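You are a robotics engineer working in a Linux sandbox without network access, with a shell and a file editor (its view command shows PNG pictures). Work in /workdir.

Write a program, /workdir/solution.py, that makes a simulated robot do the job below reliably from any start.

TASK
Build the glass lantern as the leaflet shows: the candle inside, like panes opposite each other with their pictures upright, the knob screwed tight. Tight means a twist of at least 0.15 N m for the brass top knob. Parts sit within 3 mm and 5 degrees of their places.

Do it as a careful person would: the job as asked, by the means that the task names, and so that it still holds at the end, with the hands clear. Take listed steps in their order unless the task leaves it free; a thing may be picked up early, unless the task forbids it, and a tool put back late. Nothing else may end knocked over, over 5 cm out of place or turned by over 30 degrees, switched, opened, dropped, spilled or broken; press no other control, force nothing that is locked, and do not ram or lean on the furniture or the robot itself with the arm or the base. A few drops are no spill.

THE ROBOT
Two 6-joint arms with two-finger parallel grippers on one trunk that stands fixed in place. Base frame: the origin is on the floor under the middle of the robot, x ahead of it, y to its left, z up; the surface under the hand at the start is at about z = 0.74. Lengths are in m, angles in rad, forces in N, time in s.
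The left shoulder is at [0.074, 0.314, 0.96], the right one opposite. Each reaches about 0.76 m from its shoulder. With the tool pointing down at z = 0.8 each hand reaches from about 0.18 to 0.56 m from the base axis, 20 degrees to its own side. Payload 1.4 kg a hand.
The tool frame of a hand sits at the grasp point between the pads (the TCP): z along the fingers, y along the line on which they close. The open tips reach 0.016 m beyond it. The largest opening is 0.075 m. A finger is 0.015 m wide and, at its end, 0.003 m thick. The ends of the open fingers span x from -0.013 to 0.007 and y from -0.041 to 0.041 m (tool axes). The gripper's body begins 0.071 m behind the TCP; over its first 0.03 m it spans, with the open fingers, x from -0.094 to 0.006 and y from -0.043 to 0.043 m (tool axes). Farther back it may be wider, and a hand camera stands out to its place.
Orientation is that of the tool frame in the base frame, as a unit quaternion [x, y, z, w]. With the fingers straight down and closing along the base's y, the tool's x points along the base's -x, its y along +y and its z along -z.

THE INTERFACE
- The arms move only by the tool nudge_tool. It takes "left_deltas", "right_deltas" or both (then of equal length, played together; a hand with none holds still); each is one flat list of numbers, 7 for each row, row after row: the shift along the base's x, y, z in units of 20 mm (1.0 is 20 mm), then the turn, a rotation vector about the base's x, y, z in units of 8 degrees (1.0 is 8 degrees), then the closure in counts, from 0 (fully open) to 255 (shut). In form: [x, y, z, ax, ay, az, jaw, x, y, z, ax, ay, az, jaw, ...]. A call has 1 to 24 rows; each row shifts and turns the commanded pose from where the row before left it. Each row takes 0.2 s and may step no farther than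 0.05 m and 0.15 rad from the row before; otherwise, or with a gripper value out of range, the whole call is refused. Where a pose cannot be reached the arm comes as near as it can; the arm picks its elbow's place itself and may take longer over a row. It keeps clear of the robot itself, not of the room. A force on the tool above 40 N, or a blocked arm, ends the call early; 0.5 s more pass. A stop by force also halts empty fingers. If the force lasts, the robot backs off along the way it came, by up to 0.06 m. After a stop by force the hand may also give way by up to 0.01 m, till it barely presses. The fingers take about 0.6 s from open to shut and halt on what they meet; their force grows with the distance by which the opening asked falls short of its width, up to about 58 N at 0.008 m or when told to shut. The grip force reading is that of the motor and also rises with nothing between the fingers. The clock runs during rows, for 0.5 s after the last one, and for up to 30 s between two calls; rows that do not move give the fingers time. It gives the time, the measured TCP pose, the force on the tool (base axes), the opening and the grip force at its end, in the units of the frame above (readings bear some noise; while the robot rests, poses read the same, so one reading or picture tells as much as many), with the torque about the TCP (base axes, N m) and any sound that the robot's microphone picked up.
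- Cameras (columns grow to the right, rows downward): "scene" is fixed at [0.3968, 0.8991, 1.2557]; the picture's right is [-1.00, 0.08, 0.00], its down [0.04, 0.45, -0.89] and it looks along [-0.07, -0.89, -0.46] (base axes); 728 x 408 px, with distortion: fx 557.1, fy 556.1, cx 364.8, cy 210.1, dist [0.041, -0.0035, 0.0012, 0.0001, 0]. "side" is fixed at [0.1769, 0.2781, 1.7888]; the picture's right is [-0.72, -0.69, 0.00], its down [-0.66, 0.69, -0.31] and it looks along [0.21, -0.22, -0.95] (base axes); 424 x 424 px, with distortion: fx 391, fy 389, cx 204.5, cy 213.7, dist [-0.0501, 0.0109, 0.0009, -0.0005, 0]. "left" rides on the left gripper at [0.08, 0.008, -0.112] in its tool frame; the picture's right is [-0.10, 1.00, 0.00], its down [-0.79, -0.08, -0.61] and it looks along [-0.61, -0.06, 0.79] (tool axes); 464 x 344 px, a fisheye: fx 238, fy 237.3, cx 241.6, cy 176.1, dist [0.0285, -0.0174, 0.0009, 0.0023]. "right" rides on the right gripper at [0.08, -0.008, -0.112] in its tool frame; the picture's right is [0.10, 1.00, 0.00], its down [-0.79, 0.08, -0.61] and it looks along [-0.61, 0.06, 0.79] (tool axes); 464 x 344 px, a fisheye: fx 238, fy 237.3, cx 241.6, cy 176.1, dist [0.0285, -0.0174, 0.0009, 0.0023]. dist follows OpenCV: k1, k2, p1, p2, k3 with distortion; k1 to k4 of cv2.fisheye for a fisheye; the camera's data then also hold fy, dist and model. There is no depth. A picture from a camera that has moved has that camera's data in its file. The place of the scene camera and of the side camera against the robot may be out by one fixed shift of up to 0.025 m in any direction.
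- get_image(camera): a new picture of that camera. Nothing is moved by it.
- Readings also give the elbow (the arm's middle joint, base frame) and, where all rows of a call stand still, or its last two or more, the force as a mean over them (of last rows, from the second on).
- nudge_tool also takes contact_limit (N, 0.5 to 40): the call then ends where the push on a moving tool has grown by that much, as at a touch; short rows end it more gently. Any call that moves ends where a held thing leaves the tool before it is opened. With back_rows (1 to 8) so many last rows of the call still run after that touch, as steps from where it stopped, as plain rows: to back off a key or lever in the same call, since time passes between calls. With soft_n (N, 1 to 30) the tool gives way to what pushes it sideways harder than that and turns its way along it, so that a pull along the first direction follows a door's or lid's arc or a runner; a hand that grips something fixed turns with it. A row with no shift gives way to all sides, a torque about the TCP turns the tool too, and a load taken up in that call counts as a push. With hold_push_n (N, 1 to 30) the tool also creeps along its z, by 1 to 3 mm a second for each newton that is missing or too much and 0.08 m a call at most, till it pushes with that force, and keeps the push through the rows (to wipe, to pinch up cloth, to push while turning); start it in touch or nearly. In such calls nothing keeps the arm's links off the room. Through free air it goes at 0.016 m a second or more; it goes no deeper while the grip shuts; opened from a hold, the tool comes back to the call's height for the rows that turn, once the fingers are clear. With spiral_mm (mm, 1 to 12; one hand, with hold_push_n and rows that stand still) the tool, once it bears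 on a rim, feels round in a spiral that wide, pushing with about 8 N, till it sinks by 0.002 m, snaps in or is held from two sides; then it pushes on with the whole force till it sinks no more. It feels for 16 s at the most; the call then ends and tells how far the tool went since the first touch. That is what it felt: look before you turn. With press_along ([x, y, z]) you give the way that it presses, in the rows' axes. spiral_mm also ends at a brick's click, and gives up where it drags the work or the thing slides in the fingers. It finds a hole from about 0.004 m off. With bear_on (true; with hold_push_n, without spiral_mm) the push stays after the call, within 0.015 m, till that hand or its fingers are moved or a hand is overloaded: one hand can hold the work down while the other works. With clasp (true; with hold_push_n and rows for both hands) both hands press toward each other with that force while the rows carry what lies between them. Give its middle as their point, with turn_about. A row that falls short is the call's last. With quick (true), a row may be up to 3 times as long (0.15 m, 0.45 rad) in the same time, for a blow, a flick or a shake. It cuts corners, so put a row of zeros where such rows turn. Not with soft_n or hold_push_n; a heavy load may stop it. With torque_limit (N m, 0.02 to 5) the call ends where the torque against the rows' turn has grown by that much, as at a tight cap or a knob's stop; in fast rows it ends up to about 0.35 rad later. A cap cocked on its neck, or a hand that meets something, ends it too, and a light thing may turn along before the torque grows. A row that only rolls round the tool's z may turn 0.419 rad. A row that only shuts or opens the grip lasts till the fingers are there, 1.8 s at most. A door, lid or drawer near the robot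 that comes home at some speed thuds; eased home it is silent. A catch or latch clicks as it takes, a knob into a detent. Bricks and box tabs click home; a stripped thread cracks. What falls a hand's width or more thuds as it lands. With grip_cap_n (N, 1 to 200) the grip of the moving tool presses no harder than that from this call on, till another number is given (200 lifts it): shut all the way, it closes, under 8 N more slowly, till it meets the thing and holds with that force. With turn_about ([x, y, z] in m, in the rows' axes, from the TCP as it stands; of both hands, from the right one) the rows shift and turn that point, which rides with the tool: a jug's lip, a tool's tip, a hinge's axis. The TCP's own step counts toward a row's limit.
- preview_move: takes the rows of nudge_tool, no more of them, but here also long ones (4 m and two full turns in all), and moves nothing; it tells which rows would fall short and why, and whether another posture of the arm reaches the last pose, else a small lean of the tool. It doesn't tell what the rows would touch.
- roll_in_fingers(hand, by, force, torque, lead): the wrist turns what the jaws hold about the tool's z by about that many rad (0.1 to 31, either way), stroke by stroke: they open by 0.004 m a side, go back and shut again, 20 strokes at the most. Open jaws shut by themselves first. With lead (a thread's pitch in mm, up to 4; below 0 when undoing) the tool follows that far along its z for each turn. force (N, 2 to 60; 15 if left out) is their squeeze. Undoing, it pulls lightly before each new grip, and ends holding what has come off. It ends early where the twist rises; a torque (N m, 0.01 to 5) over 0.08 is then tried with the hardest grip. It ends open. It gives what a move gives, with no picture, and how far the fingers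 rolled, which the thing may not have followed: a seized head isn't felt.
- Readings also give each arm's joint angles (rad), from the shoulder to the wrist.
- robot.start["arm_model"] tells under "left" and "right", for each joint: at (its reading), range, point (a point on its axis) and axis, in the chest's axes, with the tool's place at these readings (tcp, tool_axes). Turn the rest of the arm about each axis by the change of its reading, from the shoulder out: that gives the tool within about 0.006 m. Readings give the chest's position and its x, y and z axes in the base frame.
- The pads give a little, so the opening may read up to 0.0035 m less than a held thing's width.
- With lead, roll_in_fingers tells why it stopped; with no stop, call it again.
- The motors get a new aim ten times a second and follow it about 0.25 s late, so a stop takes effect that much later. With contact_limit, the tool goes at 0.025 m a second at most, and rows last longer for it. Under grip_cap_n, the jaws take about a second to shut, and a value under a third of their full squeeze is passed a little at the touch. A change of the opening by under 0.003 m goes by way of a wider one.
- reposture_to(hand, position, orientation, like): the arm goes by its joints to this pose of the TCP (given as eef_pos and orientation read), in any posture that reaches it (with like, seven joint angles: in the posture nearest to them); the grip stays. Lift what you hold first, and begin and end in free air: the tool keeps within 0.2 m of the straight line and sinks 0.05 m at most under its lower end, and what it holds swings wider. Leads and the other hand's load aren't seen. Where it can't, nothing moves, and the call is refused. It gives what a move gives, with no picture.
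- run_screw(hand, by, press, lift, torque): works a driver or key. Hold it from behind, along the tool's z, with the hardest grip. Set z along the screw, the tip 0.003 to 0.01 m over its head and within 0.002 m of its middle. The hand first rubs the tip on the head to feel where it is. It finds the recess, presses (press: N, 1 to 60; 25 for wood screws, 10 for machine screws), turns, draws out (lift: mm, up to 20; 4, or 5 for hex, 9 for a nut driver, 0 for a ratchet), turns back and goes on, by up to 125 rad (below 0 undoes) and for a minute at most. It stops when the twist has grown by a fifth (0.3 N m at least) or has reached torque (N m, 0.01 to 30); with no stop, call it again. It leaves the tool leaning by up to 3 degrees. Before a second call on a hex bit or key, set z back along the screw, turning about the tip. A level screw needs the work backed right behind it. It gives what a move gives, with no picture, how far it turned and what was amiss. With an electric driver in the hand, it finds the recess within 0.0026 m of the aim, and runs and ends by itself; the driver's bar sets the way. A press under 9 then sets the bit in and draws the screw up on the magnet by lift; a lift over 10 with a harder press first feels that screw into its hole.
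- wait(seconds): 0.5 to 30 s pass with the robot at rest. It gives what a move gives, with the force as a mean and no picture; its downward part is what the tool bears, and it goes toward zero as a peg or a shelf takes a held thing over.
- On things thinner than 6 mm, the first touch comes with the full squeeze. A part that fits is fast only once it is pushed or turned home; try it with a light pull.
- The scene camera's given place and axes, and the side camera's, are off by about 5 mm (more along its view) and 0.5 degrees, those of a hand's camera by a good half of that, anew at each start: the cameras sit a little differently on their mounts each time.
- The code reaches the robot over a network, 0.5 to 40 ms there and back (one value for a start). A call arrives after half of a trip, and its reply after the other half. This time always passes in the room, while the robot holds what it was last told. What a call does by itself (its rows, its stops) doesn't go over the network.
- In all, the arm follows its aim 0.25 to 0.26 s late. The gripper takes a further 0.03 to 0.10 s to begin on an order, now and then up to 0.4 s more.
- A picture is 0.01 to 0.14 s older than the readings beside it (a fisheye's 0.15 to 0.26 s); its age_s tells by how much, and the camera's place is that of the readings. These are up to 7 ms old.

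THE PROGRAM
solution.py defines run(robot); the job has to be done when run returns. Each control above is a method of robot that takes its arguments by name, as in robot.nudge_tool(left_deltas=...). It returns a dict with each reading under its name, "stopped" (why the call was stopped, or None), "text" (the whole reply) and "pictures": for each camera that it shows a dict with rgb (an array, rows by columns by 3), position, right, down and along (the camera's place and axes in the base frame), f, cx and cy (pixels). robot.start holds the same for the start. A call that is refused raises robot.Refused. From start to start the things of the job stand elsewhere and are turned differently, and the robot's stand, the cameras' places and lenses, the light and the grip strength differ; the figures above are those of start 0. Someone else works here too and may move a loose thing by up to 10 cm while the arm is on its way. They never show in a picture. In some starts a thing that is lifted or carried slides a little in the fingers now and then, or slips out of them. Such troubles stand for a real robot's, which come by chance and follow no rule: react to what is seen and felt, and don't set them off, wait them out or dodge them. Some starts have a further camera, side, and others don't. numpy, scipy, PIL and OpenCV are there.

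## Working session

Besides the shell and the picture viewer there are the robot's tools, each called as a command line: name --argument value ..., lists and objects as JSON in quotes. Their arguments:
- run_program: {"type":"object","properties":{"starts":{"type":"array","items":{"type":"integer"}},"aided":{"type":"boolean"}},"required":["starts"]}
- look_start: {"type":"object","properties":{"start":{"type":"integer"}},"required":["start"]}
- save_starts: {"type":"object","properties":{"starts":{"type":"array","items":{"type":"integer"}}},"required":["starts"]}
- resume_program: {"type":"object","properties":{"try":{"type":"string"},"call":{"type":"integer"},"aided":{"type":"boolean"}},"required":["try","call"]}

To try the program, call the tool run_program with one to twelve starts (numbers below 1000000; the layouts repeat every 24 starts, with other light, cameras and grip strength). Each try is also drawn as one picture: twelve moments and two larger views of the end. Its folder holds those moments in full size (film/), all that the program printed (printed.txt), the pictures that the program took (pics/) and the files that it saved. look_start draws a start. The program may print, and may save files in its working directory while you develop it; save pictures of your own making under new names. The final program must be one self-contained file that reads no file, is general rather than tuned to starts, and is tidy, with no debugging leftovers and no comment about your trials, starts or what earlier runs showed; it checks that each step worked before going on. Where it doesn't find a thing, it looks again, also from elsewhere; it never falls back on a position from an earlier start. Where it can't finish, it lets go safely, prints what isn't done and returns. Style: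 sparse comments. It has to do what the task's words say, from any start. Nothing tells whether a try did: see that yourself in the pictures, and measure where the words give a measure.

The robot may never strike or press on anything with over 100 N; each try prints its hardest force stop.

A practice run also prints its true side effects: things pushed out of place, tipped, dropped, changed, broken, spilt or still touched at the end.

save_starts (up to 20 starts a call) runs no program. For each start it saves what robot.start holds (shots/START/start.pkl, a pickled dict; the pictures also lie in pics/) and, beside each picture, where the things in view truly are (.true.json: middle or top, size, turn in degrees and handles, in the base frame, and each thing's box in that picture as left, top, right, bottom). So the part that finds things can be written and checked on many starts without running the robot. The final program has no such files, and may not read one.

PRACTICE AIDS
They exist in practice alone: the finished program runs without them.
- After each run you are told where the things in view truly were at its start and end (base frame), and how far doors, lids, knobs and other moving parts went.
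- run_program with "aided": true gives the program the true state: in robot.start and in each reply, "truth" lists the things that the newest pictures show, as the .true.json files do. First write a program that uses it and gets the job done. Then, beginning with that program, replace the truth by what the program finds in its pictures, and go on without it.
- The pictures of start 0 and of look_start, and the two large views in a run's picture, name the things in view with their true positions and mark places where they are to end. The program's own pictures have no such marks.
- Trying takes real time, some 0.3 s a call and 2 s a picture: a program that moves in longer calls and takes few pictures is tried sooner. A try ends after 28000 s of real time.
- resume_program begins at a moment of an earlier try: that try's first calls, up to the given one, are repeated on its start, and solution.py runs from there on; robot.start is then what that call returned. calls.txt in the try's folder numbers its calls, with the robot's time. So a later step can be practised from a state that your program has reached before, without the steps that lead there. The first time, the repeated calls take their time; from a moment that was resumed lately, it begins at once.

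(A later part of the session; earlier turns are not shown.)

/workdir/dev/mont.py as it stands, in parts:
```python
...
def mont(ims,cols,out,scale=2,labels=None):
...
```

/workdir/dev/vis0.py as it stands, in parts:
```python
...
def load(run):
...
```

```bash
cd /workdir; cat dev/vis0.py; cat dev/xbase.py; cat dev/e3.py; cat dev/mont.py
```

```text
from kin import *
import cv2
def apply(T,P): return P@T[:3,:3].T+T[:3,3]
def twist(x): return pose(rot(x[3:]),x[:3])
def untwist(T): return np.r_[T[:3,3],rotvec(T[:3,:3])]
def mount(h):
    s=SIDE[h];R=np.array([[-0.0975*s,-0.7875,-0.6086],[0.9952,-0.0774*s,-0.0593*s],[0,-0.6116,0.7912]])
    U,_,V=np.linalg.svd(R);return pose(U@V,[0.08,0.0076*s,-0.1122])
class View:
    def __init__(s,pic):
        s.rgb=pic['rgb'];s.f=np.array([pic['f'],pic['fy']]);s.c=np.array([pic['cx'],pic['cy']]);s.k=np.array(pic['dist'])
        U,_,V=np.linalg.svd(np.c_[pic['right'],pic['down'],pic['along']]);s.read=pose(U@V,pic['position'])
        s.img=cv2.GaussianBlur(((s.rgb/128)**2.1*128).astype(np.float32),(0,0),0.6);s.h,s.w=s.rgb.shape[:2]
        lg=np.log(cv2.GaussianBlur(s.rgb.astype(np.float32),(0,0),1.2)+25);gx=cv2.Sobel(lg,-1,1,0,scale=1/8);gy=cv2.Sobel(lg,-1,0,1,scale=1/8)
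        s.G=np.dstack([(gx*gx).sum(2),(gx*gy).sum(2),(gy*gy).sum(2)])
    def project(s,P):
        r=np.hypot(P[...,0],P[...,1])+1e-12;t=np.arctan2(r,P[...,2]);u=np.minimum(t*t,2.5)
        d=t*(1+u*(s.k[0]+u*(s.k[1]+u*(s.k[2]+u*s.k[3]))))
        return P[...,:2]*(d/r)[...,None]*s.f+s.c
    def rays(s,uv):
        m=(np.asarray(uv,float)-s.c)/s.f;d=np.linalg.norm(m,axis=-1)+1e-12;t=d.copy()
        for _ in range(5):
            u=t*t;t=d/(1+u*(s.k[0]+u*(s.k[1]+u*(s.k[2]+u*s.k[3]))))
        return np.concatenate([m*(np.sin(t)/d)[...,None],np.cos(t)[...,None]],-1)
    def sample(s,img,uv):
        uv=uv.astype(np.float32);return cv2.remap(img,uv[...,0],uv[...,1],cv2.INTER_CUBIC,borderMode=cv2.BORDER_REPLICATE)
    def free(s,uv):
        u,v=uv[...,0],uv[...,1]
        ok=(u>3)&(u<s.w-4)&(v>3)&(v<s.h-4)&(np.hypot(u-232,v-172)<250)
        return ok&~s.mask[np.clip(v.astype(int),0,s.h-1),np.clip(u.astype(int),0,s.w-1)]
    def peaks(s,uv,n,reach):
        t=np.arange(-reach-1,reach+1.01,0.5);tan=n[:,::-1]*[1,-1]
        base=uv[:,None]+t[None,:,None]*n[:,None]
        p=sum(s.sample(s.img,base+a*tan[:,None]) for a in (-1,0,1))/3
        g=np.linalg.norm(p[:,2:]-p[:,:-2],axis=2);lev=np.sqrt(p[:,1:-1].mean(2).clip(0)+25)
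        a,b,c=g[:,:-2],g[:,1:-1],g[:,2:]
        pos=t[2:-2]+0.25*(a-c)/np.minimum(a-2*b+c,-1e-6)
        return pos,np.where((b>a)&(b>=c),b/lev[:,1:-1],0)
class Shape:
    def __init__(s): s.P=[];s.D=[];s.A=[];s.B=[];s.id=[];s.boxes=[];s.n=0
    def line(s,a,b,n1,n2,step=0.003):
        a,b=np.array(a,float),np.array(b,float);L=np.linalg.norm(b-a);k=max(2,int(L/step));m=min(0.0015/L,0.25)
        for t in np.linspace(m,1-m,k): s.P.append(a+t*(b-a));s.D.append((b-a)/L);s.A.append(n1);s.B.append(n2);s.id.append(s.n)
        s.n+=1
    def box(s,lo,hi,step=0.004,bottom=True):
        lo,hi=np.array(lo,float),np.array(hi,float);s.boxes.append((lo,hi));E=np.eye(3)
        for i in range(3):
            j,k=(i+1)%3,(i+2)%3
            for a in (-1,1):
                for b in (-1,1):
                    p=lo.copy();p[j]=(hi if a>0 else lo)[j];p[k]=(hi if b>0 else lo)[k];q=p.copy();q[i]=hi[i]
                    if not bottom and i!=2 and p[2]==lo[2]: continue
                    s.line(p,q,a*E[j],b*E[k],step)
    def rect(s,x,y,z,a,b,step=0.0025):
        c=[(x-a,y-b,z),(x+a,y-b,z),(x+a,y+b,z),(x-a,y+b,z)]
        for i in range(4): s.line(c[i],c[(i+1)%4],[0,0,1],[0,0,1],step)
    def circle(s,r,z,n=48):
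        for t in np.arange(n)*2*np.pi/n:
            s.P.append([r*np.cos(t),r*np.sin(t),z]);s.D.append([-np.sin(t),np.cos(t),0]);s.A.append([0,0,1]);s.B.append([0,0,1]);s.id.append(s.n)
        s.n+=1
    def done(s):
        s.P,s.D,s.A,s.B,s.id=map(np.array,(s.P,s.D,s.A,s.B,s.id));return s
    def contour(s,eye):
        v=eye-s.P;v/=np.linalg.norm(v,axis=1)[:,None];ok=np.maximum((v*s.A).sum(1),(v*s.B).sum(1))>0.05
        for lo,hi in s.boxes:
            a,b=(lo+2e-4-s.P)/(v+1e-12),(hi-2e-4-s.P)/(v+1e-12)
            t0,t1=np.minimum(a,b).max(1),np.maximum(a,b).min(1);ok&=~((t0<t1)&(t1>0))
        return np.flatnonzero(ok)
def edges(v,sh,T):
    i=sh.contour(inv(T)[:3,3]);Q=apply(T,sh.P[i]);uv=v.project(Q);d=v.project(Q+1e-4*sh.D[i]@T[:3,:3].T)-uv
    n=d[:,::-1]*[1,-1];n/=np.linalg.norm(n,axis=1)[:,None]+1e-12;ok=v.free(uv)
    return i[ok],uv[ok],n[ok]
def coarse(v,sh,T,R=30):
    i,uv,n=edges(v,sh,T);g=np.mgrid[-R:R+1,-R:R+1].reshape(2,-1).T
    p=np.round(uv[None]+g[:,None]).astype(int);G=v.G[p[...,1].clip(0,v.h-1),p[...,0].clip(0,v.w-1)]
    e=np.sqrt(np.maximum((G*np.c_[n[:,0]**2,2*n[:,0]*n[:,1],n[:,1]**2]).sum(2),0));sc=(np.minimum(e,0.15)*v.free(p)).mean(1);k=sc.argmax()
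    a=v.rays(uv.mean(0));b=v.rays(uv.mean(0)+g[k]);return pose(rot(np.cross(a,b)),0)@T,sc[k]
def fit(v,sh,T,sched=(6,5,4,3,2,2,1.5,1,1)):
    for sg in sched:
        i,uv,n=edges(v,sh,T)
        if len(i)<20: return T,np.zeros((6,6)),0,None
        pos,st=v.peaks(uv,n,int(sg)+2)
        w=np.minimum(st,1.5)*(st>0.25)*np.exp(-0.5*(pos/sg)**2);k=w.argmax(1);ar=np.arange(len(i));r=pos[ar,k];w=np.minimum(st[ar,k],1)*(w[ar,k]>0)
        J=np.array([((v.project(apply(T@twist(1e-5*e),sh.P[i]))-uv)*n).sum(1)/1e-5 for e in np.eye(6)]).T
        x=np.zeros(6)
        for _ in range(3):
            W=w/(1+((r-J@x)/(0.4*sg))**2);H=J.T@(J*W[:,None]);x=np.linalg.solve(H+np.diag([1e3]*3+[30]*3),J.T@(W*r))
        T=T@twist(x)
    res=r-J@x
    return T,H,np.mean((abs(res)<0.7)&(w>0)),(i,uv+n*r[:,None],n,W,res)
def plinth(a=0.05,h=0.007,r=0.027,H=0.07,th=0.026):
    s=Shape();s.box([-H,-H,-th],[H,H,0]);s.circle(r,0)
    for x in (-a,a):
        for y in (-a,a): s.rect(x,y,0,h,h)
    return s.done()
def draw(v,items,z=3,crop=None):
    im=cv2.resize(v.rgb[...,::-1],None,fx=z,fy=z,interpolation=cv2.INTER_CUBIC);allp=[]
    for uv,col in items:
        for p in (uv+0.5)*z-0.5: cv2.circle(im,(int(p[0]*16),int(p[1]*16)),12,col,-1,cv2.LINE_AA,4)
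        allp.append(uv)
    if crop:
        c=(np.vstack(allp).mean(0)*z).astype(int);x=np.clip(c[0]-crop//2,0,im.shape[1]-crop);y=np.clip(c[1]-crop//2,0,im.shape[0]-crop);im=im[y:y+crop,x:x+crop]
    return im
def load(run):
    import pickle
    L=pickle.load(open(f'/workdir/runs/{run}/log.pkl','rb'));out=[];last=L[0][1];th={}
    for t in last.get('truth',[]): th.setdefault(t['name'],[]).append(t)
    for e in L:
        if e[0]=='move': last=e[1]
        if e[0]=='pic' and e[2] in SIDE:
            h=e[2];v=View(e[1]['pictures'][h]);v.hand=h;v.tag=e[3];v.q=np.delete(last[h+'_joint angles'],2);v.open=last[h+'_opening'];v.last=last;v.truth=e[1].get('truth');v.cmd=e[4][h];out.append(v)
    for h in SIDE:
        vs=[v for v in out if v.hand==h and v.open>0.07]
        if not vs: continue
        m=np.percentile([v.img.max(2) for v in vs],90,axis=0)<(80);m[250:]=True
        m=cv2.dilate(m.astype(np.uint8),np.ones((7,7)))>0
        for v in out:
            if v.hand==h: v.mask=m
    return out,th
import pickle, os, time
np.set_printoptions(precision=4,suppress=True,linewidth=170)
class X:
    def __init__(s,robot):
        s.r=robot;s.last=robot.start;s.log=[];s.cmd={h:s.T(h) for h in SIDE};s.jaw={h:0 for h in SIDE}
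        s.log.append(('start',robot.start))
    def T(s,h): return pose(Ro.from_quat(s.last[h+'_orientation']).as_matrix(),s.last[h+'_eef_pos'])
    def rows(s,h,Ts,jaw=None,**kw):
        if jaw is not None: s.jaw[h]=jaw
        out=[];c=s.cmd[h]
        for T in Ts:
            out+=list((T[:3,3]-c[:3,3])/0.02)+list(rotvec(T[:3,:3]@c[:3,:3].T)/np.radians(8))+[s.jaw[h]];c=T
        s.last=s.r.nudge_tool(**{h+'_deltas':[float(v) for v in out]},**kw);s.cmd[h]=c
        s.log.append(('move',{k:v for k,v in s.last.items() if k!='pictures'},h,c,kw))
        return s.last
    def go(s,h,T,step=0.03,turn=0.1,jaw=None,still=0,say=True,**kw):
        c=s.cmd[h];d=T[:3,3]-c[:3,3];w=rotvec(T[:3,:3]@c[:3,:3].T)
        n=int(max(1,np.ceil(np.linalg.norm(d)/step),np.ceil(np.linalg.norm(w)/turn)))
        Ts=[pose(rot(w*k/n)@c[:3,:3],c[:3,3]+d*k/n) for k in range(1,n+1)]+[T]*still
        for i in range(0,len(Ts),24): s.rows(h,Ts[i:i+24],jaw,**kw)
        if say: s.say(h)
        return s.last
    def say(s,h):
        m=s.T(h);T=s.cmd[h];l=s.last
        print(f"t{l['clock']:.1f} {h[0]} at",m[:3,3],'err mm',np.round((m[:3,3]-T[:3,3])*1e3,1),'deg',np.round(np.degrees(rotvec(m[:3,:3]@T[:3,:3].T)),1),'F',l[h+'_ft_force'],l[h+'_ft_torque'],'op',l[h+'_opening'],l[h+'_finger_force'],'m %.2f'%ik(h,T)[1],l['stopped'] or '')
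    def pic(s,c,tag=''):
        r=s.r.get_image(camera=c);s.log.append(('pic',r,c,tag,dict(s.cmd)));return r
    def save(s): pickle.dump(s.log,open('log.pkl','wb'))
def look(h,target,dist,yaw,tilt):
    """tool pose whose camera looks at target"""
    R=down(yaw,tilt);cam=np.array([0.08,0.008*SIDE[h],-0.112]);ax=np.array([-0.61,-0.06*SIDE[h],0.79])
    return pose(R,np.array(target)-R@(cam+ax*dist))
def run(robot):
    import sys;sys.stdout=open('log.txt','w')
    x=X(robot);D=np.radians
    th={}
    for t in robot.start['truth']: th.setdefault(t['name'],[]).append(t)
    C=lambda n,i=0:np.array(sorted(t['centre'] for t in th[n])[i])
    def at(p,yaw,tilt,off):
        R=down(D(yaw),D(tilt));return pose(R,p-R@np.array(off))
    def up(h,z=0.95):
        T=x.cmd[h].copy();T[2,3]=z;x.go(h,T)
    def over(h,T,z=0.95):
        U=T.copy();U[2,3]=z;x.go(h,U);x.go(h,T,still=2)
    try:
        x.go('right',pose(down(0,0),[0.25,-0.4,0.98]))
        p=C('grooved post',1)+[0,0,0.071]
        over('left',at(p,-90,0,[0.052,0,-0.04]));x.pic('left','post')
        for a,t,o in ((-90,0,[0.052,0,-0.06]),(-70,0,[0.055,0,-0.055]),(-110,0,[0.055,0,-0.055]),(-90,15,[0.05,0,-0.045]),(-90,-15,[0.06,0,-0.045])):
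            x.go('left',at(p,a,t,o),still=2);x.pic('left','post')
        up('left')
        P=C('lantern plinth')
        T=look('left',P,0.22,-0.6,0.15);over('left',T);x.pic('left','lash')
        q=ik('left',T)[0]
        for j in range(6):
            for s in (1,-1):
                x.go('left',fk('left',q+s*0.06*np.eye(6)[j]),say=False);x.go('left',T,still=2);x.pic('left','lash')
        for k in range(3):
            x.go('left',fk('left',q+0.06*np.array([1,-1,1,-1,1,1])*(-1)**k),say=False)
            x.rows('left',[T]+[fk('left',q+a*np.array([1,1,1,1.5,1.5,1.5])) for a in (0.012,-0.009,0.006,-0.004,0.002,0)]);x.say('left')
        up('left');x.go('left',pose(down(0,0),[0.25,0.42,0.98]))
        for n,dz in (('brass candle cup',0),('stub candle',0),('copper cowl',0),('lantern roof',0.02),('brass top knob',0)):
            p=C(n)+[0,0,dz];a=np.degrees(np.arctan2(p[1]+0.3,p[0]-0.06));t0=25 if np.hypot(p[1]+0.3,p[0]-0.06)>0.5 else 0
            over('right',at(p,a,t0,[0.02,0,0.055]),0.9);x.pic('right',n)
            for b,t,o in ((0,35,[-0.02,0,0.06]),(30,30,[-0.02,0,0.06]),(-30,30,[-0.02,0,0.06]),(0,40,[-0.06,0,0.09])):
                T=at(p,a+b,t,o)
                if ik('right',T)[1]>0.05: x.go('right',T,still=2);x.pic('right',n)
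            up('right',0.9)
        x.go('right',pose(down(0,0),[0.25,-0.4,0.98]))
        b=C('roof board');x.go('right',pose(down(0,0),b+[-0.05,-0.03,0.1]),jaw=255)
        x.go('right',pose(down(0,0),b+[-0.05,-0.03,0.0]),contact_limit=8);print(x.last['text'])
        x.cmd['right']=x.T('right');x.go('right',x.cmd['right'],still=2)
        x.go('right',pose(np.eye(3),[0,0,-0.008])@x.cmd['right'],still=2)
        x.go('right',pose(np.eye(3),[0,0,0.05])@x.cmd['right'],still=2)
        x.go('right',pose(down(D(90),0),b+[0.0,-0.16,0.08]));x.go('right',pose(down(D(90),0),b+[0.0,-0.16,0.016]),step=0.01)
        for i in range(7): x.go('right',pose(np.eye(3),[0,0.008,0])@x.cmd['right'],step=0.004,still=1)
        x.pic('right','push');x.go('right',pose(np.eye(3),[0,-0.03,0])@x.cmd['right']);up('right');x.pic('side')
    finally: x.save();sys.stdout.flush()
import sys,cv2,numpy as np,os
def mont(ims,cols,out,scale=2,labels=None):
    o=[]
    for i,im in enumerate(ims):
        if isinstance(im,str): lab=os.path.basename(im)[:-4]; im=cv2.imread(im)
        else: lab=labels[i] if labels else ''
        im=cv2.resize(im,None,fx=scale,fy=scale,interpolation=cv2.INTER_CUBIC if scale>1 else cv2.INTER_AREA) if scale!=1 else im.copy()
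        cv2.putText(im,lab,(4,16),0,0.55,(0,255,255),1); o.append(im)
    H=max(i.shape[0] for i in o);W=max(i.shape[1] for i in o)
    o=[np.pad(i,((0,H-i.shape[0]),(0,W-i.shape[1]),(0,0))) for i in o]
    while len(o)%cols: o.append(np.zeros_like(o[0]))
    cv2.imwrite(out,np.vstack([np.hstack(o[i:i+cols]) for i in range(0,len(o),cols)]))
if __name__=='__main__':
    mont(sys.argv[4:],int(sys.argv[2]),sys.argv[1],float(sys.argv[3]))
```

```bash
cd /workdir; ls start0/pics; cat /tmp/j.py; cat /tmp/h2.py; ls runs/005_start3 runs/005_start3/pics | head -80; cat shots/0/pics/*scene.true.json | head -c 3000
```

```text
000_left.json
000_left.png
000_right.json
000_right.png
000_scene.json
000_scene.png
000_side.json
000_side.png
import sys; sys.path.insert(0,'/workdir/dev')
from vis0 import *
import pickle
from mont import mont
from scipy.optimize import least_squares
np.set_printoptions(precision=1,suppress=True,linewidth=200)
vs,th=load('004_start23');v0=vs[0];M=mount('left')
obs={'tip':[(-1,.0751,183,155),(1,.0751,308,144),(-1,.0401,211,152),(1,.0401,281,146),(-1,0,242,149),(1,0,246,149)],
'knee':[(-1,.0751,161,183),(1,.0751,332,169),(-1,.0401,191,183),(1,.0401,302,176),(-1,0,232,180),(1,0,258,178)],
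'oknee':[(-1,.0751,104,247),(1,.0751,388,216),(-1,.0401,137,248),(1,.0401,355,228),(-1,0,186,246),(1,0,302,237)],
'corner':[(-1,.0751,102,258),(1,.0751,398,244),(-1,.0401,134,260),(1,.0401,363,251),(-1,0,184,261),(1,0,310,258)]}
def f(x):
    Mi=inv(M@twist(np.r_[0,0,0,0,0,0]));o=[]
    for p,ob in zip(x[:12].reshape(4,3),obs.values()):
        for s,op,u,w in ob: o+=list(v0.project(apply(Mi,np.array([p[0],s*(p[1]+op/2)+x[12],p[2]])))-[u,w])
    return o
r=least_squares(f,np.r_[np.zeros(13)]);print(r.x[:12].reshape(4,3)*1e3,r.x[12]*1e3,np.std(r.fun));P=r.x[:12].reshape(4,3);dy=r.x[12]
for s,u,w in [(-1,187,168),(-1,190,288),(1,307,160),(1,318,258),(-1,138,261),(1,362,250)]:
    d=M[:3,:3]@v0.rays([u,w]);t=(s*0.0375+dy-M[1,3])/d[1];print(s,(M[:3,3]+t*d)*1e3)
# refine against all pictures
groups=[]
for s in (14,23,11,9):
    vs,_=load(f'004_start{s}')
    for h in SIDE: groups.append([v for v in vs if v.tag=='jaw' and v.hand==h])
for s in range(24):
    st=pickle.load(open(f'/workdir/shots/{s}/start.pkl','rb'))
    for h in SIDE:
        v=View(st['pictures'][h]);v.hand=h;v.open=st[h+'_opening'];groups.append([v])
for g in groups:
    for v in g: v.img=cv2.GaussianBlur(((v.rgb/128)**2.1*128).astype(np.float32),(0,0),0.6)
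N=np.array([P[0]+[0,0.0015,0],P[0]+(P[1]-P[0])*0.7,P[1]+(P[2]-P[1])*0.12,P[1]+(P[2]-P[1])*0.5,P[2],P[3],[-0.009,0,0.0145],[-0.04,0,-0.02],P[0]-[0,0.001,0]])
segs=[(0,1,8),(2,3,8),(3,4,8),(4,5,3),(6,7,20),(8,0,1)]
def pts(N,op,s):
    A=[];D=[]
    for a,b,k in segs:
        for t in (np.arange(k)+.5)/k*0.8+0.1: A.append(N[a]+t*(N[b]-N[a]));D.append(N[b]-N[a])
    return (np.array(A)+[0,op/2,0])*[1,s,1],np.array(D)*[1,s,1]
def proj(v,N,m):
    Mi=inv(mount(v.hand)@twist(m));A,D=[np.vstack(z) for z in zip(pts(N,v.open,-1),pts(N,v.open,1))]
    uv=v.project(apply(Mi,A));d=v.project(apply(Mi,A+1e-3*D))-uv;n=d[:,::-1]*[1,-1];return uv,n/np.linalg.norm(n,axis=1)[:,None]
ms=np.zeros((len(groups),6));N0=N.copy()
for g,m in zip(groups,ms):
    best=0
    for a in np.arange(-.007,.0071,.001):
      for b in np.arange(-.007,.0071,.001):
        v=g[0];uv,n=proj(v,N,np.r_[a,b,0,0,0,0]);p=np.round(uv).astype(int);G=v.G[p[:,1],p[:,0]];e=np.minimum(np.sqrt(np.maximum((G*np.c_[n[:,0]**2,2*n[:,0]*n[:,1],n[:,1]**2]).sum(1),0)),0.4).mean()
        if e>best: best=e;m[:2]=a,b
for it,sg in enumerate((5,4,3,2,2,1.5,1,1,1)):
    A=np.eye(27)/0.01**2;B=-A@(N-N0).ravel();keep=[];rms=[]
    for g,m in zip(groups,ms):
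        H=np.zeros((33,33));b=np.zeros(33);pr=np.r_[[1/.002**2]*3,[1/.004**2]*3];H[27:,27:]=np.diag(pr);b[27:]=-pr*m
        for v in g:
            uv,n=proj(v,N,m);pos,st=v.peaks(uv,n,int(sg)+2);w=np.minimum(st,3)*(st>0.6)*np.exp(-0.5*(pos/sg)**2);k=w.argmax(1);ar=np.arange(len(k));r=pos[ar,k];w=(w[ar,k]>0)/(1+(r/0.5/sg)**2)/0.6**2
            if v.open<0.03: w[27:48]=0;w[75:]=0
            J=np.array([((proj(v,N+1e-5*e[:27].reshape(9,3),m+1e-5*e[27:])[0]-uv)*n).sum(1)/1e-5 for e in np.eye(33)]).T
            H+=J.T@(J*w[:,None]);b+=J.T@(w*r);rms.append(np.median(abs(r)))
        K=np.linalg.inv(H[27:,27:]);A+=H[:27,:27]-H[:27,27:]@K@H[27:,:27];B+=b[:27]-H[:27,27:]@K@b[27:];keep.append((K,H[27:,:27],b[27:]))
    for j in (19,22): A[j,j]+=1e10
    x=np.linalg.solve(A,B);N=N+x.reshape(9,3)
    for m,(K,C,b) in zip(ms,keep): m+=K@(b-C@x)
print(N*1e3,np.mean(rms),np.max(rms));np.set_printoptions(precision=2)
for h in SIDE:
    mm=np.array([m for g,m in zip(groups,ms) if g[0].hand==h]);print(h,mm.mean(0)*1e3,mm.std(0)*1e3)
print(ms[:8]*1e3)
mont([draw(groups[i][j],[(proj(groups[i][j],N,ms[i])[0],(0,255,0))],2)[240:600,150:850] for i,j in ((2,0),(3,2),(20,0),(39,0))],2,'/workdir/v/a.png',1)
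import sys; sys.path.insert(0,'/workdir/dev')
from vis0 import *
import pickle
from scipy.optimize import least_squares
np.set_printoptions(precision=2,suppress=True,linewidth=200)
D=pickle.load(open('/tmp/plfit2.pkl','rb'))
def torque(h,q):
    def U(q):
        e=ry(q[1])@[0,0,UPPER];w=e+ry(q[1]+q[2]-np.pi/2)@[0.245,0,0.06];T=fk(h,q)
        return 9.81*(1.4*e[2]/2+1.0*(e[2]+w[2])/2+0.5*w[2]+1.0*(apply(T,np.array([-0.04,0,-0.11]))[2]))
    return -np.array([(U(q+1e-5*e)-U(q))/1e-5 for e in np.eye(6)])
for mode in ('off','off+grav','off+grav+gain','off+base'):
  print(mode)
  for (s,h),R in D.items():
    tq=[torque(h,r[0]) for r in R]
    def errs(x):
        out=[]
        for (q,T,H,W,rd,_),t in zip(R,tq):
            C=fk(h,q+x[:6]+x[12:18]*t+x[21:27]*(q-[0,0.5,1.6,1,1.57,0]))@mount(h)@twist(x[6:12]);Wp=twist(x[27:33])@W@twist(np.r_[x[18:20],0,0,0,x[20]])
            out.append(untwist(inv(T)@inv(C)@Wp))
        return np.array(out)
    sg=np.r_[[.06]*6,[.002]*3,[.004]*3,[.01 if 'grav' in mode else 1e-9]*6,.0003,.0003,.005,[.03 if 'gain' in mode else 1e-9]*6,[0.01 if 'base' in mode else 1e-9]*6]
    Ls=[np.linalg.cholesky(np.linalg.inv(np.linalg.inv(r[2])*0.6**2+np.diag([2e-4**2]*3+[1e-3**2]*3))).T for r in R]
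    f=lambda y:np.r_[np.concatenate([L@e for L,e in zip(Ls,errs(y*sg))]),y]
    r=least_squares(f,np.zeros(len(sg)));x=r.x*sg;e=errs(x)
    print(s,h,'off',np.degrees(x[:6]),'mnt',x[6:9]*1e3,np.degrees(x[9:12]),'grav',np.degrees(x[13:18]) if 'grav' in mode else '',x[21:27]*100 if 'gain' in mode else '','| rms',e[:,:3].std(0)*1e3,np.degrees(e[:,3:].std(0)),'chi %.1f'%(2*r.cost/len(R)/6))
runs/005_start3:
calls.txt
film
film.png
log.pkl
log.txt
pics
printed.txt
solution.py

runs/005_start3/pics:
000_left.json
000_left.png
000_right.json
000_right.png
000_scene.json
000_scene.png
000_side.json
000_side.png
005_left.json
005_left.png
007_left.json
007_left.png
009_left.json
009_left.png
012_left.json
012_left.png
014_left.json
014_left.png
016_left.json
016_left.png
021_left.json
021_left.png
025_left.json
025_left.png
028_left.json
028_left.png
031_left.json
031_left.png
035_left.json
035_left.png
038_left.json
038_left.png
041_left.json
041_left.png
045_left.json
045_left.png
048_left.json
048_left.png
051_left.json
051_left.png
055_left.json
055_left.png
058_left.json
058_left.png
061_left.json
061_left.png
075_right.json
075_right.png
078_right.json
078_right.png
080_right.json
080_right.png
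083_right.json
083_right.png
088_right.json
088_right.png
090_right.json
090_right.png
092_right.json
092_right.png
095_right.json
095_right.png
097_right.json
097_right.png
102_right.json
102_right.png
104_right.json
104_right.png
107_right.json
{"time_s": 0.0, "things": [{"name": "lantern plinth", "centre": [0.543, 0.082, 0.753], "size": [0.14, 0.14, 0.026], "yaw": 158.0, "tilt": 0, "foot_top_z": [0.74, 0.766], "box": [185, 230, 300, 297]}, {"name": "grooved post", "centre": [0.347, 0.305, 0.818], "size": [0.018, 0.018, 0.142], "yaw": -93.0, "tilt": 0, "foot_top_z": [0.747, 0.889], "box": [364, 255, 379, 343]}, {"name": "grooved post", "centre": [0.411, 0.302, 0.818], "size": [0.018, 0.018, 0.142], "yaw": -93.0, "tilt": 0, "foot_top_z": [0.747, 0.889], "box": [314, 256, 331, 344]}, {"name": "grooved post", "centre": [0.475, 0.299, 0.818], "size": [0.018, 0.018, 0.142], "yaw": -93.0, "tilt": 0, "foot_top_z": [0.747, 0.889], "box": [262, 257, 285, 346]}, {"name": "grooved post", "centre": [0.539, 0.296, 0.818], "size": [0.018, 0.018, 0.142], "yaw": -93.0, "tilt": 0, "foot_top_z": [0.747, 0.889], "box": [211, 258, 238, 347]}, {"name": "sand dollar pane", "centre": [0.42, 0.422, 0.805], "size": [0.088, 0.003, 0.118], "yaw": -93.0, "tilt": 3, "foot_top_z": [0.746, 0.864], "box": [307, 311, 324, 422]}, {"name": "starfish pane", "centre": [0.356, 0.425, 0.805], "size": [0.088, 0.003, 0.118], "yaw": -93.0, "tilt": 3, "foot_top_z": [0.746, 0.864], "box": [366, 311, 377, 422]}, {"name": "starfish pane", "centre": [0.483, 0.419, 0.805], "size": [0.088, 0.003, 0.118], "yaw": -93.0, "tilt": 3, "foot_top_z": [0.746, 0.864], "box": [244, 312, 272, 423]}, {"name": "sand dollar pane", "centre": [0.547, 0.416, 0.805], "size": [0.088, 0.003, 0.118], "yaw": -93.0, "tilt": 3, "foot_top_z":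 [0.746, 0.864], "box": [180, 314, 220, 423]}, {"name": "brass candle cup", "centre": [0.399, 0.103, 0.752], "size": [0.052, 0.052, 0.024], "yaw": 119.0, "tilt": 0, "foot_top_z": [0.74, 0.764], "box": [314, 250, 345, 278]}, {"name": "stub candle", "centre": [0.553, -0.298, 0.77], "size": [0.041, 0.041, 0.037], "yaw": -100.0, "tilt": 0, "foot_top_z": [0.752, 0.789], "box": [249, 156, 268, 178]}, {"name": "lantern roof", "centre": [0.515, -0.147, 0.781], "size": [0.134, 0.134, 0.058], "yaw": 126.0, "tilt": 0, "foot_top_z": [0.752, 0.81], "box": [226, 176, 316, 223]}, {"name": "copper cowl", "centre": [0.484, -0.372, 0.755], "size": [0.056, 0.056, 0.016], "yaw": 166.0, "tilt": 15, "foot_top_z": [0.738, 0.771], "box": [279, 157, 302, 166]}, {"name": "brass top knob", "centre": [0.393, -0.071, 0.754], "size": [0.028, 0.028, 0.028], "yaw": 88.0, "tilt": 0, "foot_top_z": [0.74, 0.768], "box": [324, 208, 338, 225]}, {"name": "roof board", "centre": [0.448, -0.23, 0.746], "size": [0.24, 0.27, 0.012], "yaw": -90.0, "tilt": 0, "foot_top_z": [0.74, 0.752], "box": [236, 163, 370, 217]}, {"name": "pane board", "centre": [0.447, 0.38, 0.749], "size": [0.24, 0.27, 0.018], "yaw": -93.0, "tilt": 0, "foot_top_z": [0.74, 0.758], "box": [173, 320, 410, 423]}]}
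```

View /workdir/v/scene.png

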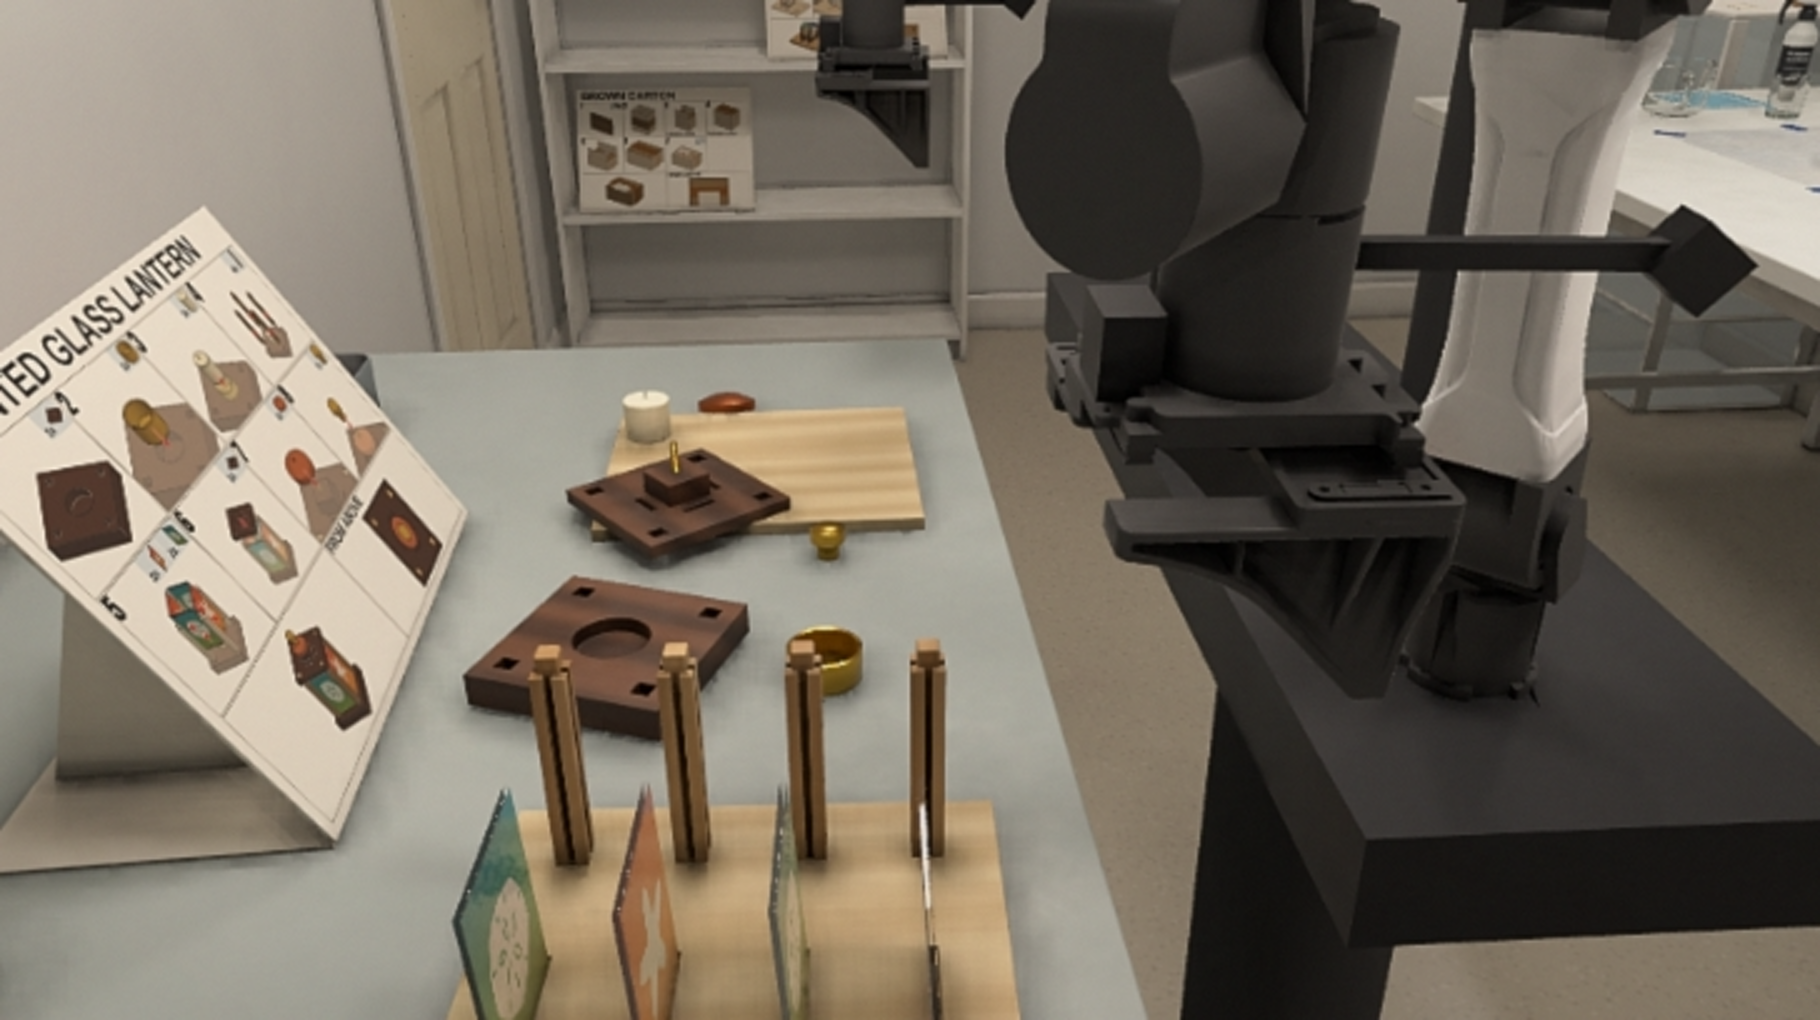

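```bash
cd /workdir; python dev/mont.py v/a.png 3 1.3 runs/005_start3/pics/00[579]_left.png runs/005_start3/pics/01[246]_left.png runs/005_start3/pics/021_left.png runs/005_start3/pics/07[58]_right.png; ls runs/005_start3/pics/*.png | wc -l; ls runs/003_start0/pics/*.png | wc -l;  cat dev/e1.py dev/e2.py
```

```text
49
25
def run(robot):
    x=X(robot);print(os.getcwd(),os.listdir('.'))
    D=np.radians
    try:
        r=x.go('left',pose(down(0,0),[0.25,0.40,1.0]));print(r['text']);print(r.keys(),list(r['pictures']))
        for i in range(3): x.go('left',x.cmd['left'])
        r=x.pic('left');print(r['text'],r.keys())
        for d in ([0.002,0,0],[0.002,0,0],[0.002,0,0],[0.002,0,0],[-0.002,0,0],[-0.002,0,0],[-0.002,0,0],[-0.002,0,0],[0,0.002,0],[0,0.002,0],[0,0.002,0],[0,0.002,0],[0,-0.002,0],[0,-0.002,0],[0,-0.002,0],[0,-0.002,0],[0,0,-0.002],[0,0,-0.002],[0,0,-0.002],[0,0,-0.002],[0,0,0.002],[0,0,0.002],[0,0,0.002],[0,0,0.002]):
            x.go('left',pose(np.eye(3),d)@x.cmd['left'],still=1)
        x.go('left',pose(down(0,0),[0.30,0.31,0.96]));x.pic('left','posts')
        x.go('left',pose(down(D(-60),0),[0.41,0.31,0.93]));x.pic('left','posts')
        x.go('left',pose(down(D(-90),0),[0.41,0.31,0.91]));x.pic('left','posts')
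        x.go('left',pose(down(D(-90),0),[0.40,0.42,0.91]));x.pic('left','panes')
        x.go('left',pose(down(D(-30),D(10)),[0.45,0.15,0.96]));x.pic('left','plinth')
        x.go('left',pose(down(D(-30),D(10)),[0.52,0.09,0.82]));x.pic('left','plinth')
        x.go('left',pose(down(D(-30),D(30)),[0.53,0.12,0.92]));x.pic('left','leaflet')
        x.go('left',pose(down(D(-10),D(40)),[0.62,0.18,0.93]));x.pic('left','leaflet')
        x.go('left',pose(down(D(-30),D(0)),[0.40,0.10,0.90]))
        x.go('left',pose(down(D(-30),D(0)),[0.40,0.10,0.80]));x.pic('left','cup')
        for j in (100,180,255):
            x.go('left',x.cmd['left'],jaw=j,still=3);x.pic('left','jaw');
        x.pic('scene');x.pic('side')
        x.go('left',pose(down(D(-30),D(0)),[0.40,0.10,0.96]),jaw=0)
        x.go('left',pose(down(0,0),[0.25,0.40,1.0]))
        x.go('right',pose(down(0,0),[0.40,-0.25,0.95]));x.pic('right','all')
        x.go('right',pose(down(0,D(10)),[0.49,-0.37,0.80]));x.pic('right','cowl')
        x.go('right',pose(down(D(20),D(10)),[0.50,-0.15,0.88]));x.pic('right','roof')
        x.go('right',pose(down(D(20),D(20)),[0.50,-0.15,0.84]));x.pic('right','roof')
        x.go('right',pose(down(D(20),D(40)),[0.62,-0.05,0.93]));x.pic('right','leaflet')
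        x.go('right',pose(down(D(20),D(0)),[0.39,-0.07,0.88]))
        x.go('right',pose(down(D(20),D(0)),[0.39,-0.07,0.79]));x.pic('right','knob')
        x.go('right',pose(down(D(20),D(0)),[0.39,-0.07,0.95]))
    finally: x.save()
def run(robot):
    x=X(robot);D=np.radians
    th={}
    for t in robot.start['truth']: th.setdefault(t['name'],[]).append(t)
    P=np.array(th['lantern plinth'][0]['centre']);rng=np.random.default_rng(1)
    try:
        for h in ('left','right'):
            home=x.cmd[h];n=0
            x.go(h,pose(down(0,0),[0.25,0.3*SIDE[h],0.98]),say=False)
            for k in range(3000):
                T=look(h,P+np.r_[rng.uniform(-.03,.03,2),0],rng.uniform(0.2,0.36),rng.uniform(-2.0,2.0),rng.uniform(-0.3,0.4))
                T[:3,:3]=rx(rng.uniform(-.15,.15))@T[:3,:3]
                if T[2,3]<0.86 or T[0,3]>P[0]+0.06 or ik(h,T)[1]<0.08: continue
                if T[1,3]>P[1]+0.05 and T[2,3]<0.94: continue
                up=x.cmd[h].copy()
                w=rotvec(T[:3,:3]@up[:3,:3].T)
                if np.linalg.norm(w)>2.0: continue
                mid=pose(rot(w/2)@up[:3,:3],(up[:3,3]+T[:3,3])/2)
                if ik(h,mid)[1]<0.02: continue
                x.go(h,T,step=0.04,turn=0.14,still=2);x.pic(h,'plinth');n+=1
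                if n==16: break
            T=x.cmd[h].copy();T[2,3]=max(T[2,3],0.95);x.go(h,T,say=False)
            x.go(h,pose(down(0,0),[0.25,0.3*SIDE[h],0.98]),say=False)
            for j in (0,60,120,180,255):
                x.go(h,x.cmd[h],jaw=j,still=4,say=False);x.pic(h,'jaw')
            x.go(h,pose(down(0,0),[0.2,0.45*SIDE[h],0.98]),jaw=0,say=False)
    finally: x.save()
```

View /workdir/v/a.png

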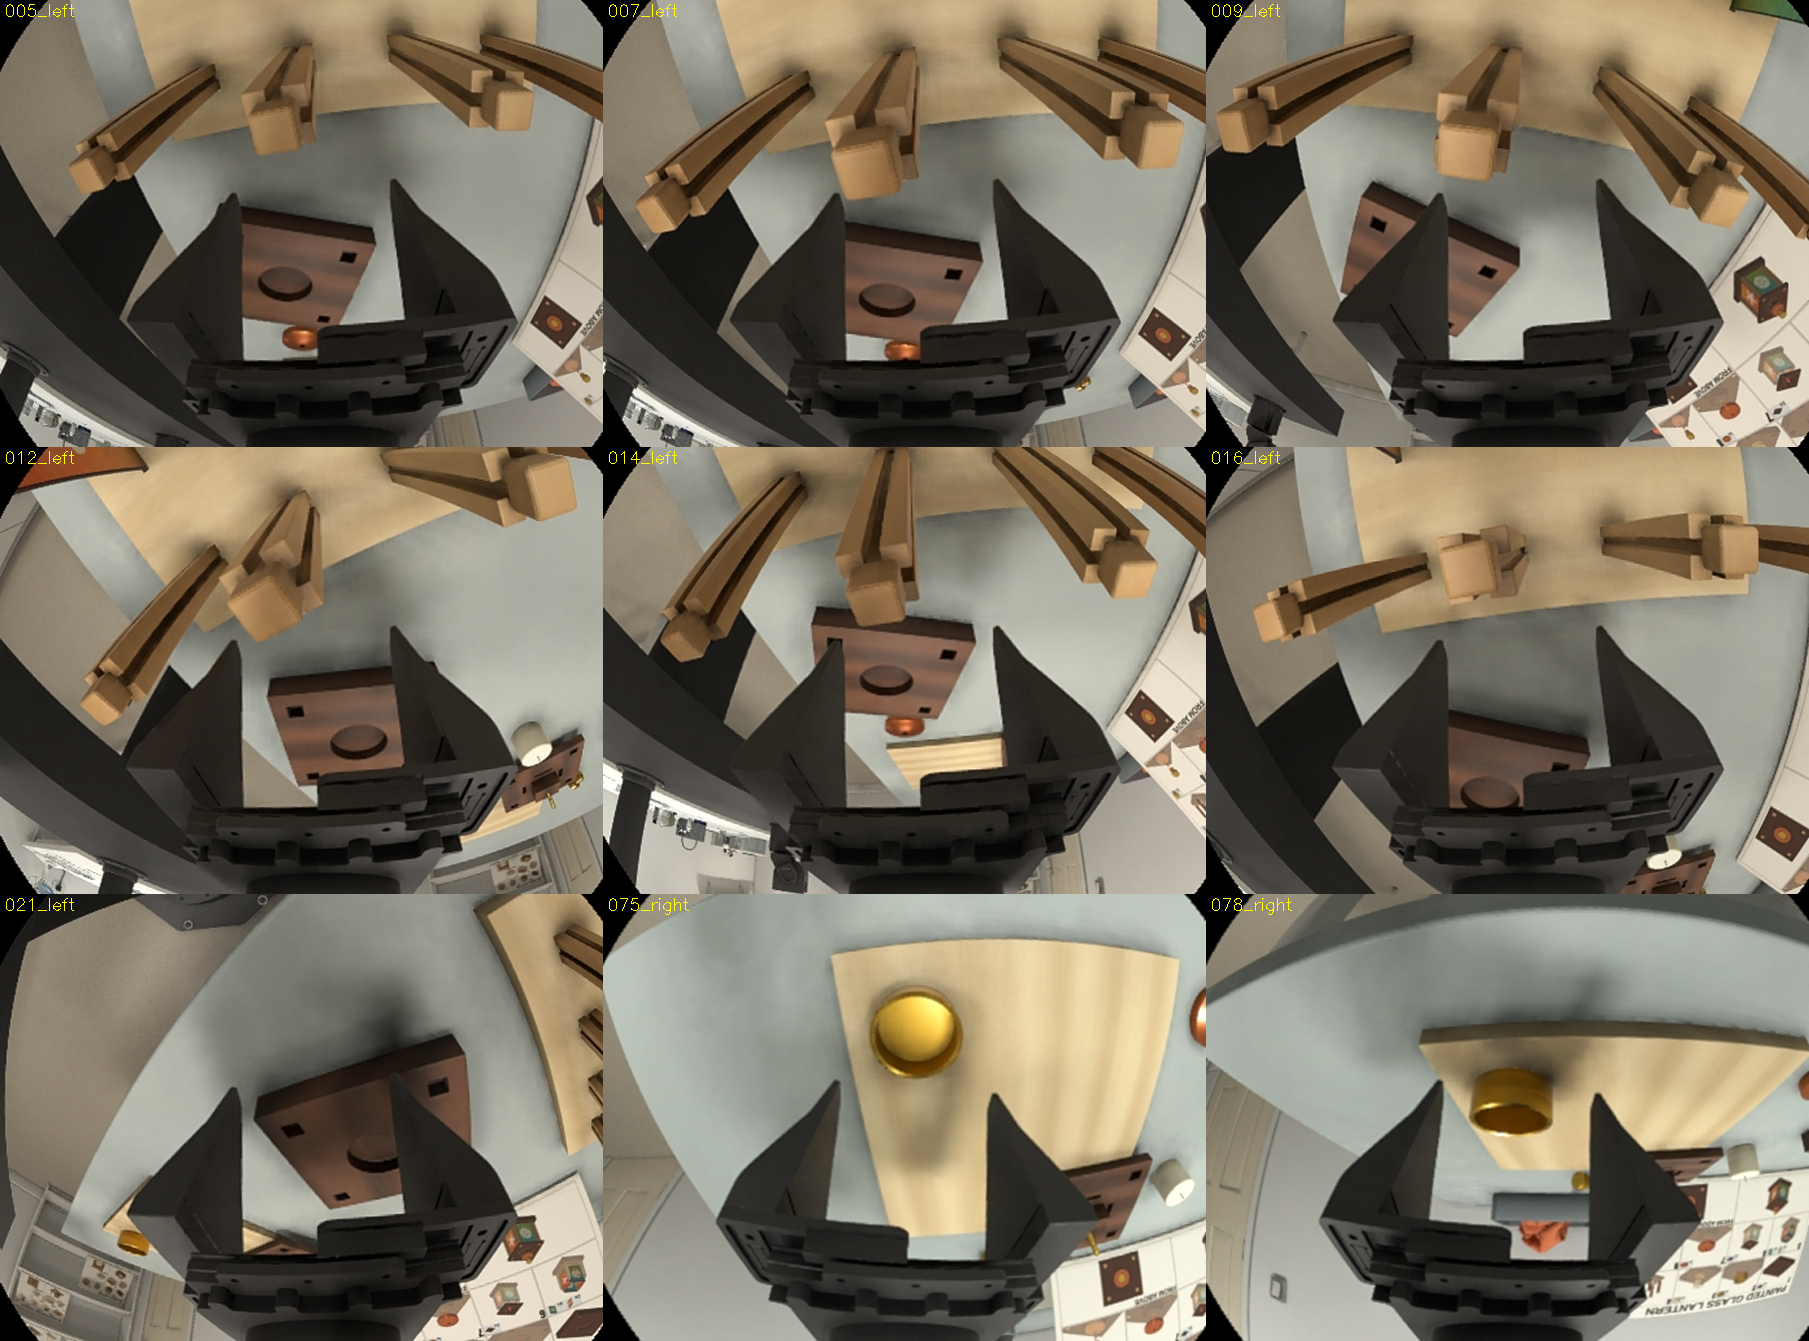

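```bash
cd /workdir; cat > /tmp/a.py <<'E'
import sys; sys.path.insert(0,'/workdir/dev')
from vis0 import *
from mont import mont
vs,th=load('005_start3')
ims=[]
for i,(u,v) in zip((1,2,3,4,5,5),((205,115),(205,110),(205,105),(210,100),(210,90),(395,80))):
    im=vs[i].rgb[max(v-55,0):v+55,u-55:u+55,::-1]
    ims.append(cv2.resize(im,None,fx=5.5,fy=5.5,interpolation=cv2.INTER_LANCZOS4))
mont(ims,3,'/workdir/v/a.png',1)
print([ (i,v.tag) for i,v in enumerate(vs)])
E
python /tmp/a.py
```

```text
[(0, 'post'), (1, 'post'), (2, 'post'), (3, 'post'), (4, 'post'), (5, 'post'), (6, 'lash'), (7, 'lash'), (8, 'lash'), (9, 'lash'), (10, 'lash'), (11, 'lash'), (12, 'lash'), (13, 'lash'), (14, 'lash'), (15, 'lash'), (16, 'lash'), (17, 'lash'), (18, 'lash'), (19, 'brass candle cup'), (20, 'brass candle cup'), (21, 'brass candle cup'), (22, 'brass candle cup'), (23, 'stub candle'), (24, 'stub candle'), (25, 'stub candle'), (26, 'stub candle'), (27, 'stub candle'), (28, 'copper cowl'), (29, 'copper cowl'), (30, 'copper cowl'), (31, 'copper cowl'), (32, 'copper cowl'), (33, 'lantern roof'), (34, 'lantern roof'), (35, 'lantern roof'), (36, 'lantern roof'), (37, 'lantern roof'), (38, 'brass top knob'), (39, 'brass top knob'), (40, 'brass top knob'), (41, 'brass top knob'), (42, 'brass top knob'), (43, 'push')]
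```

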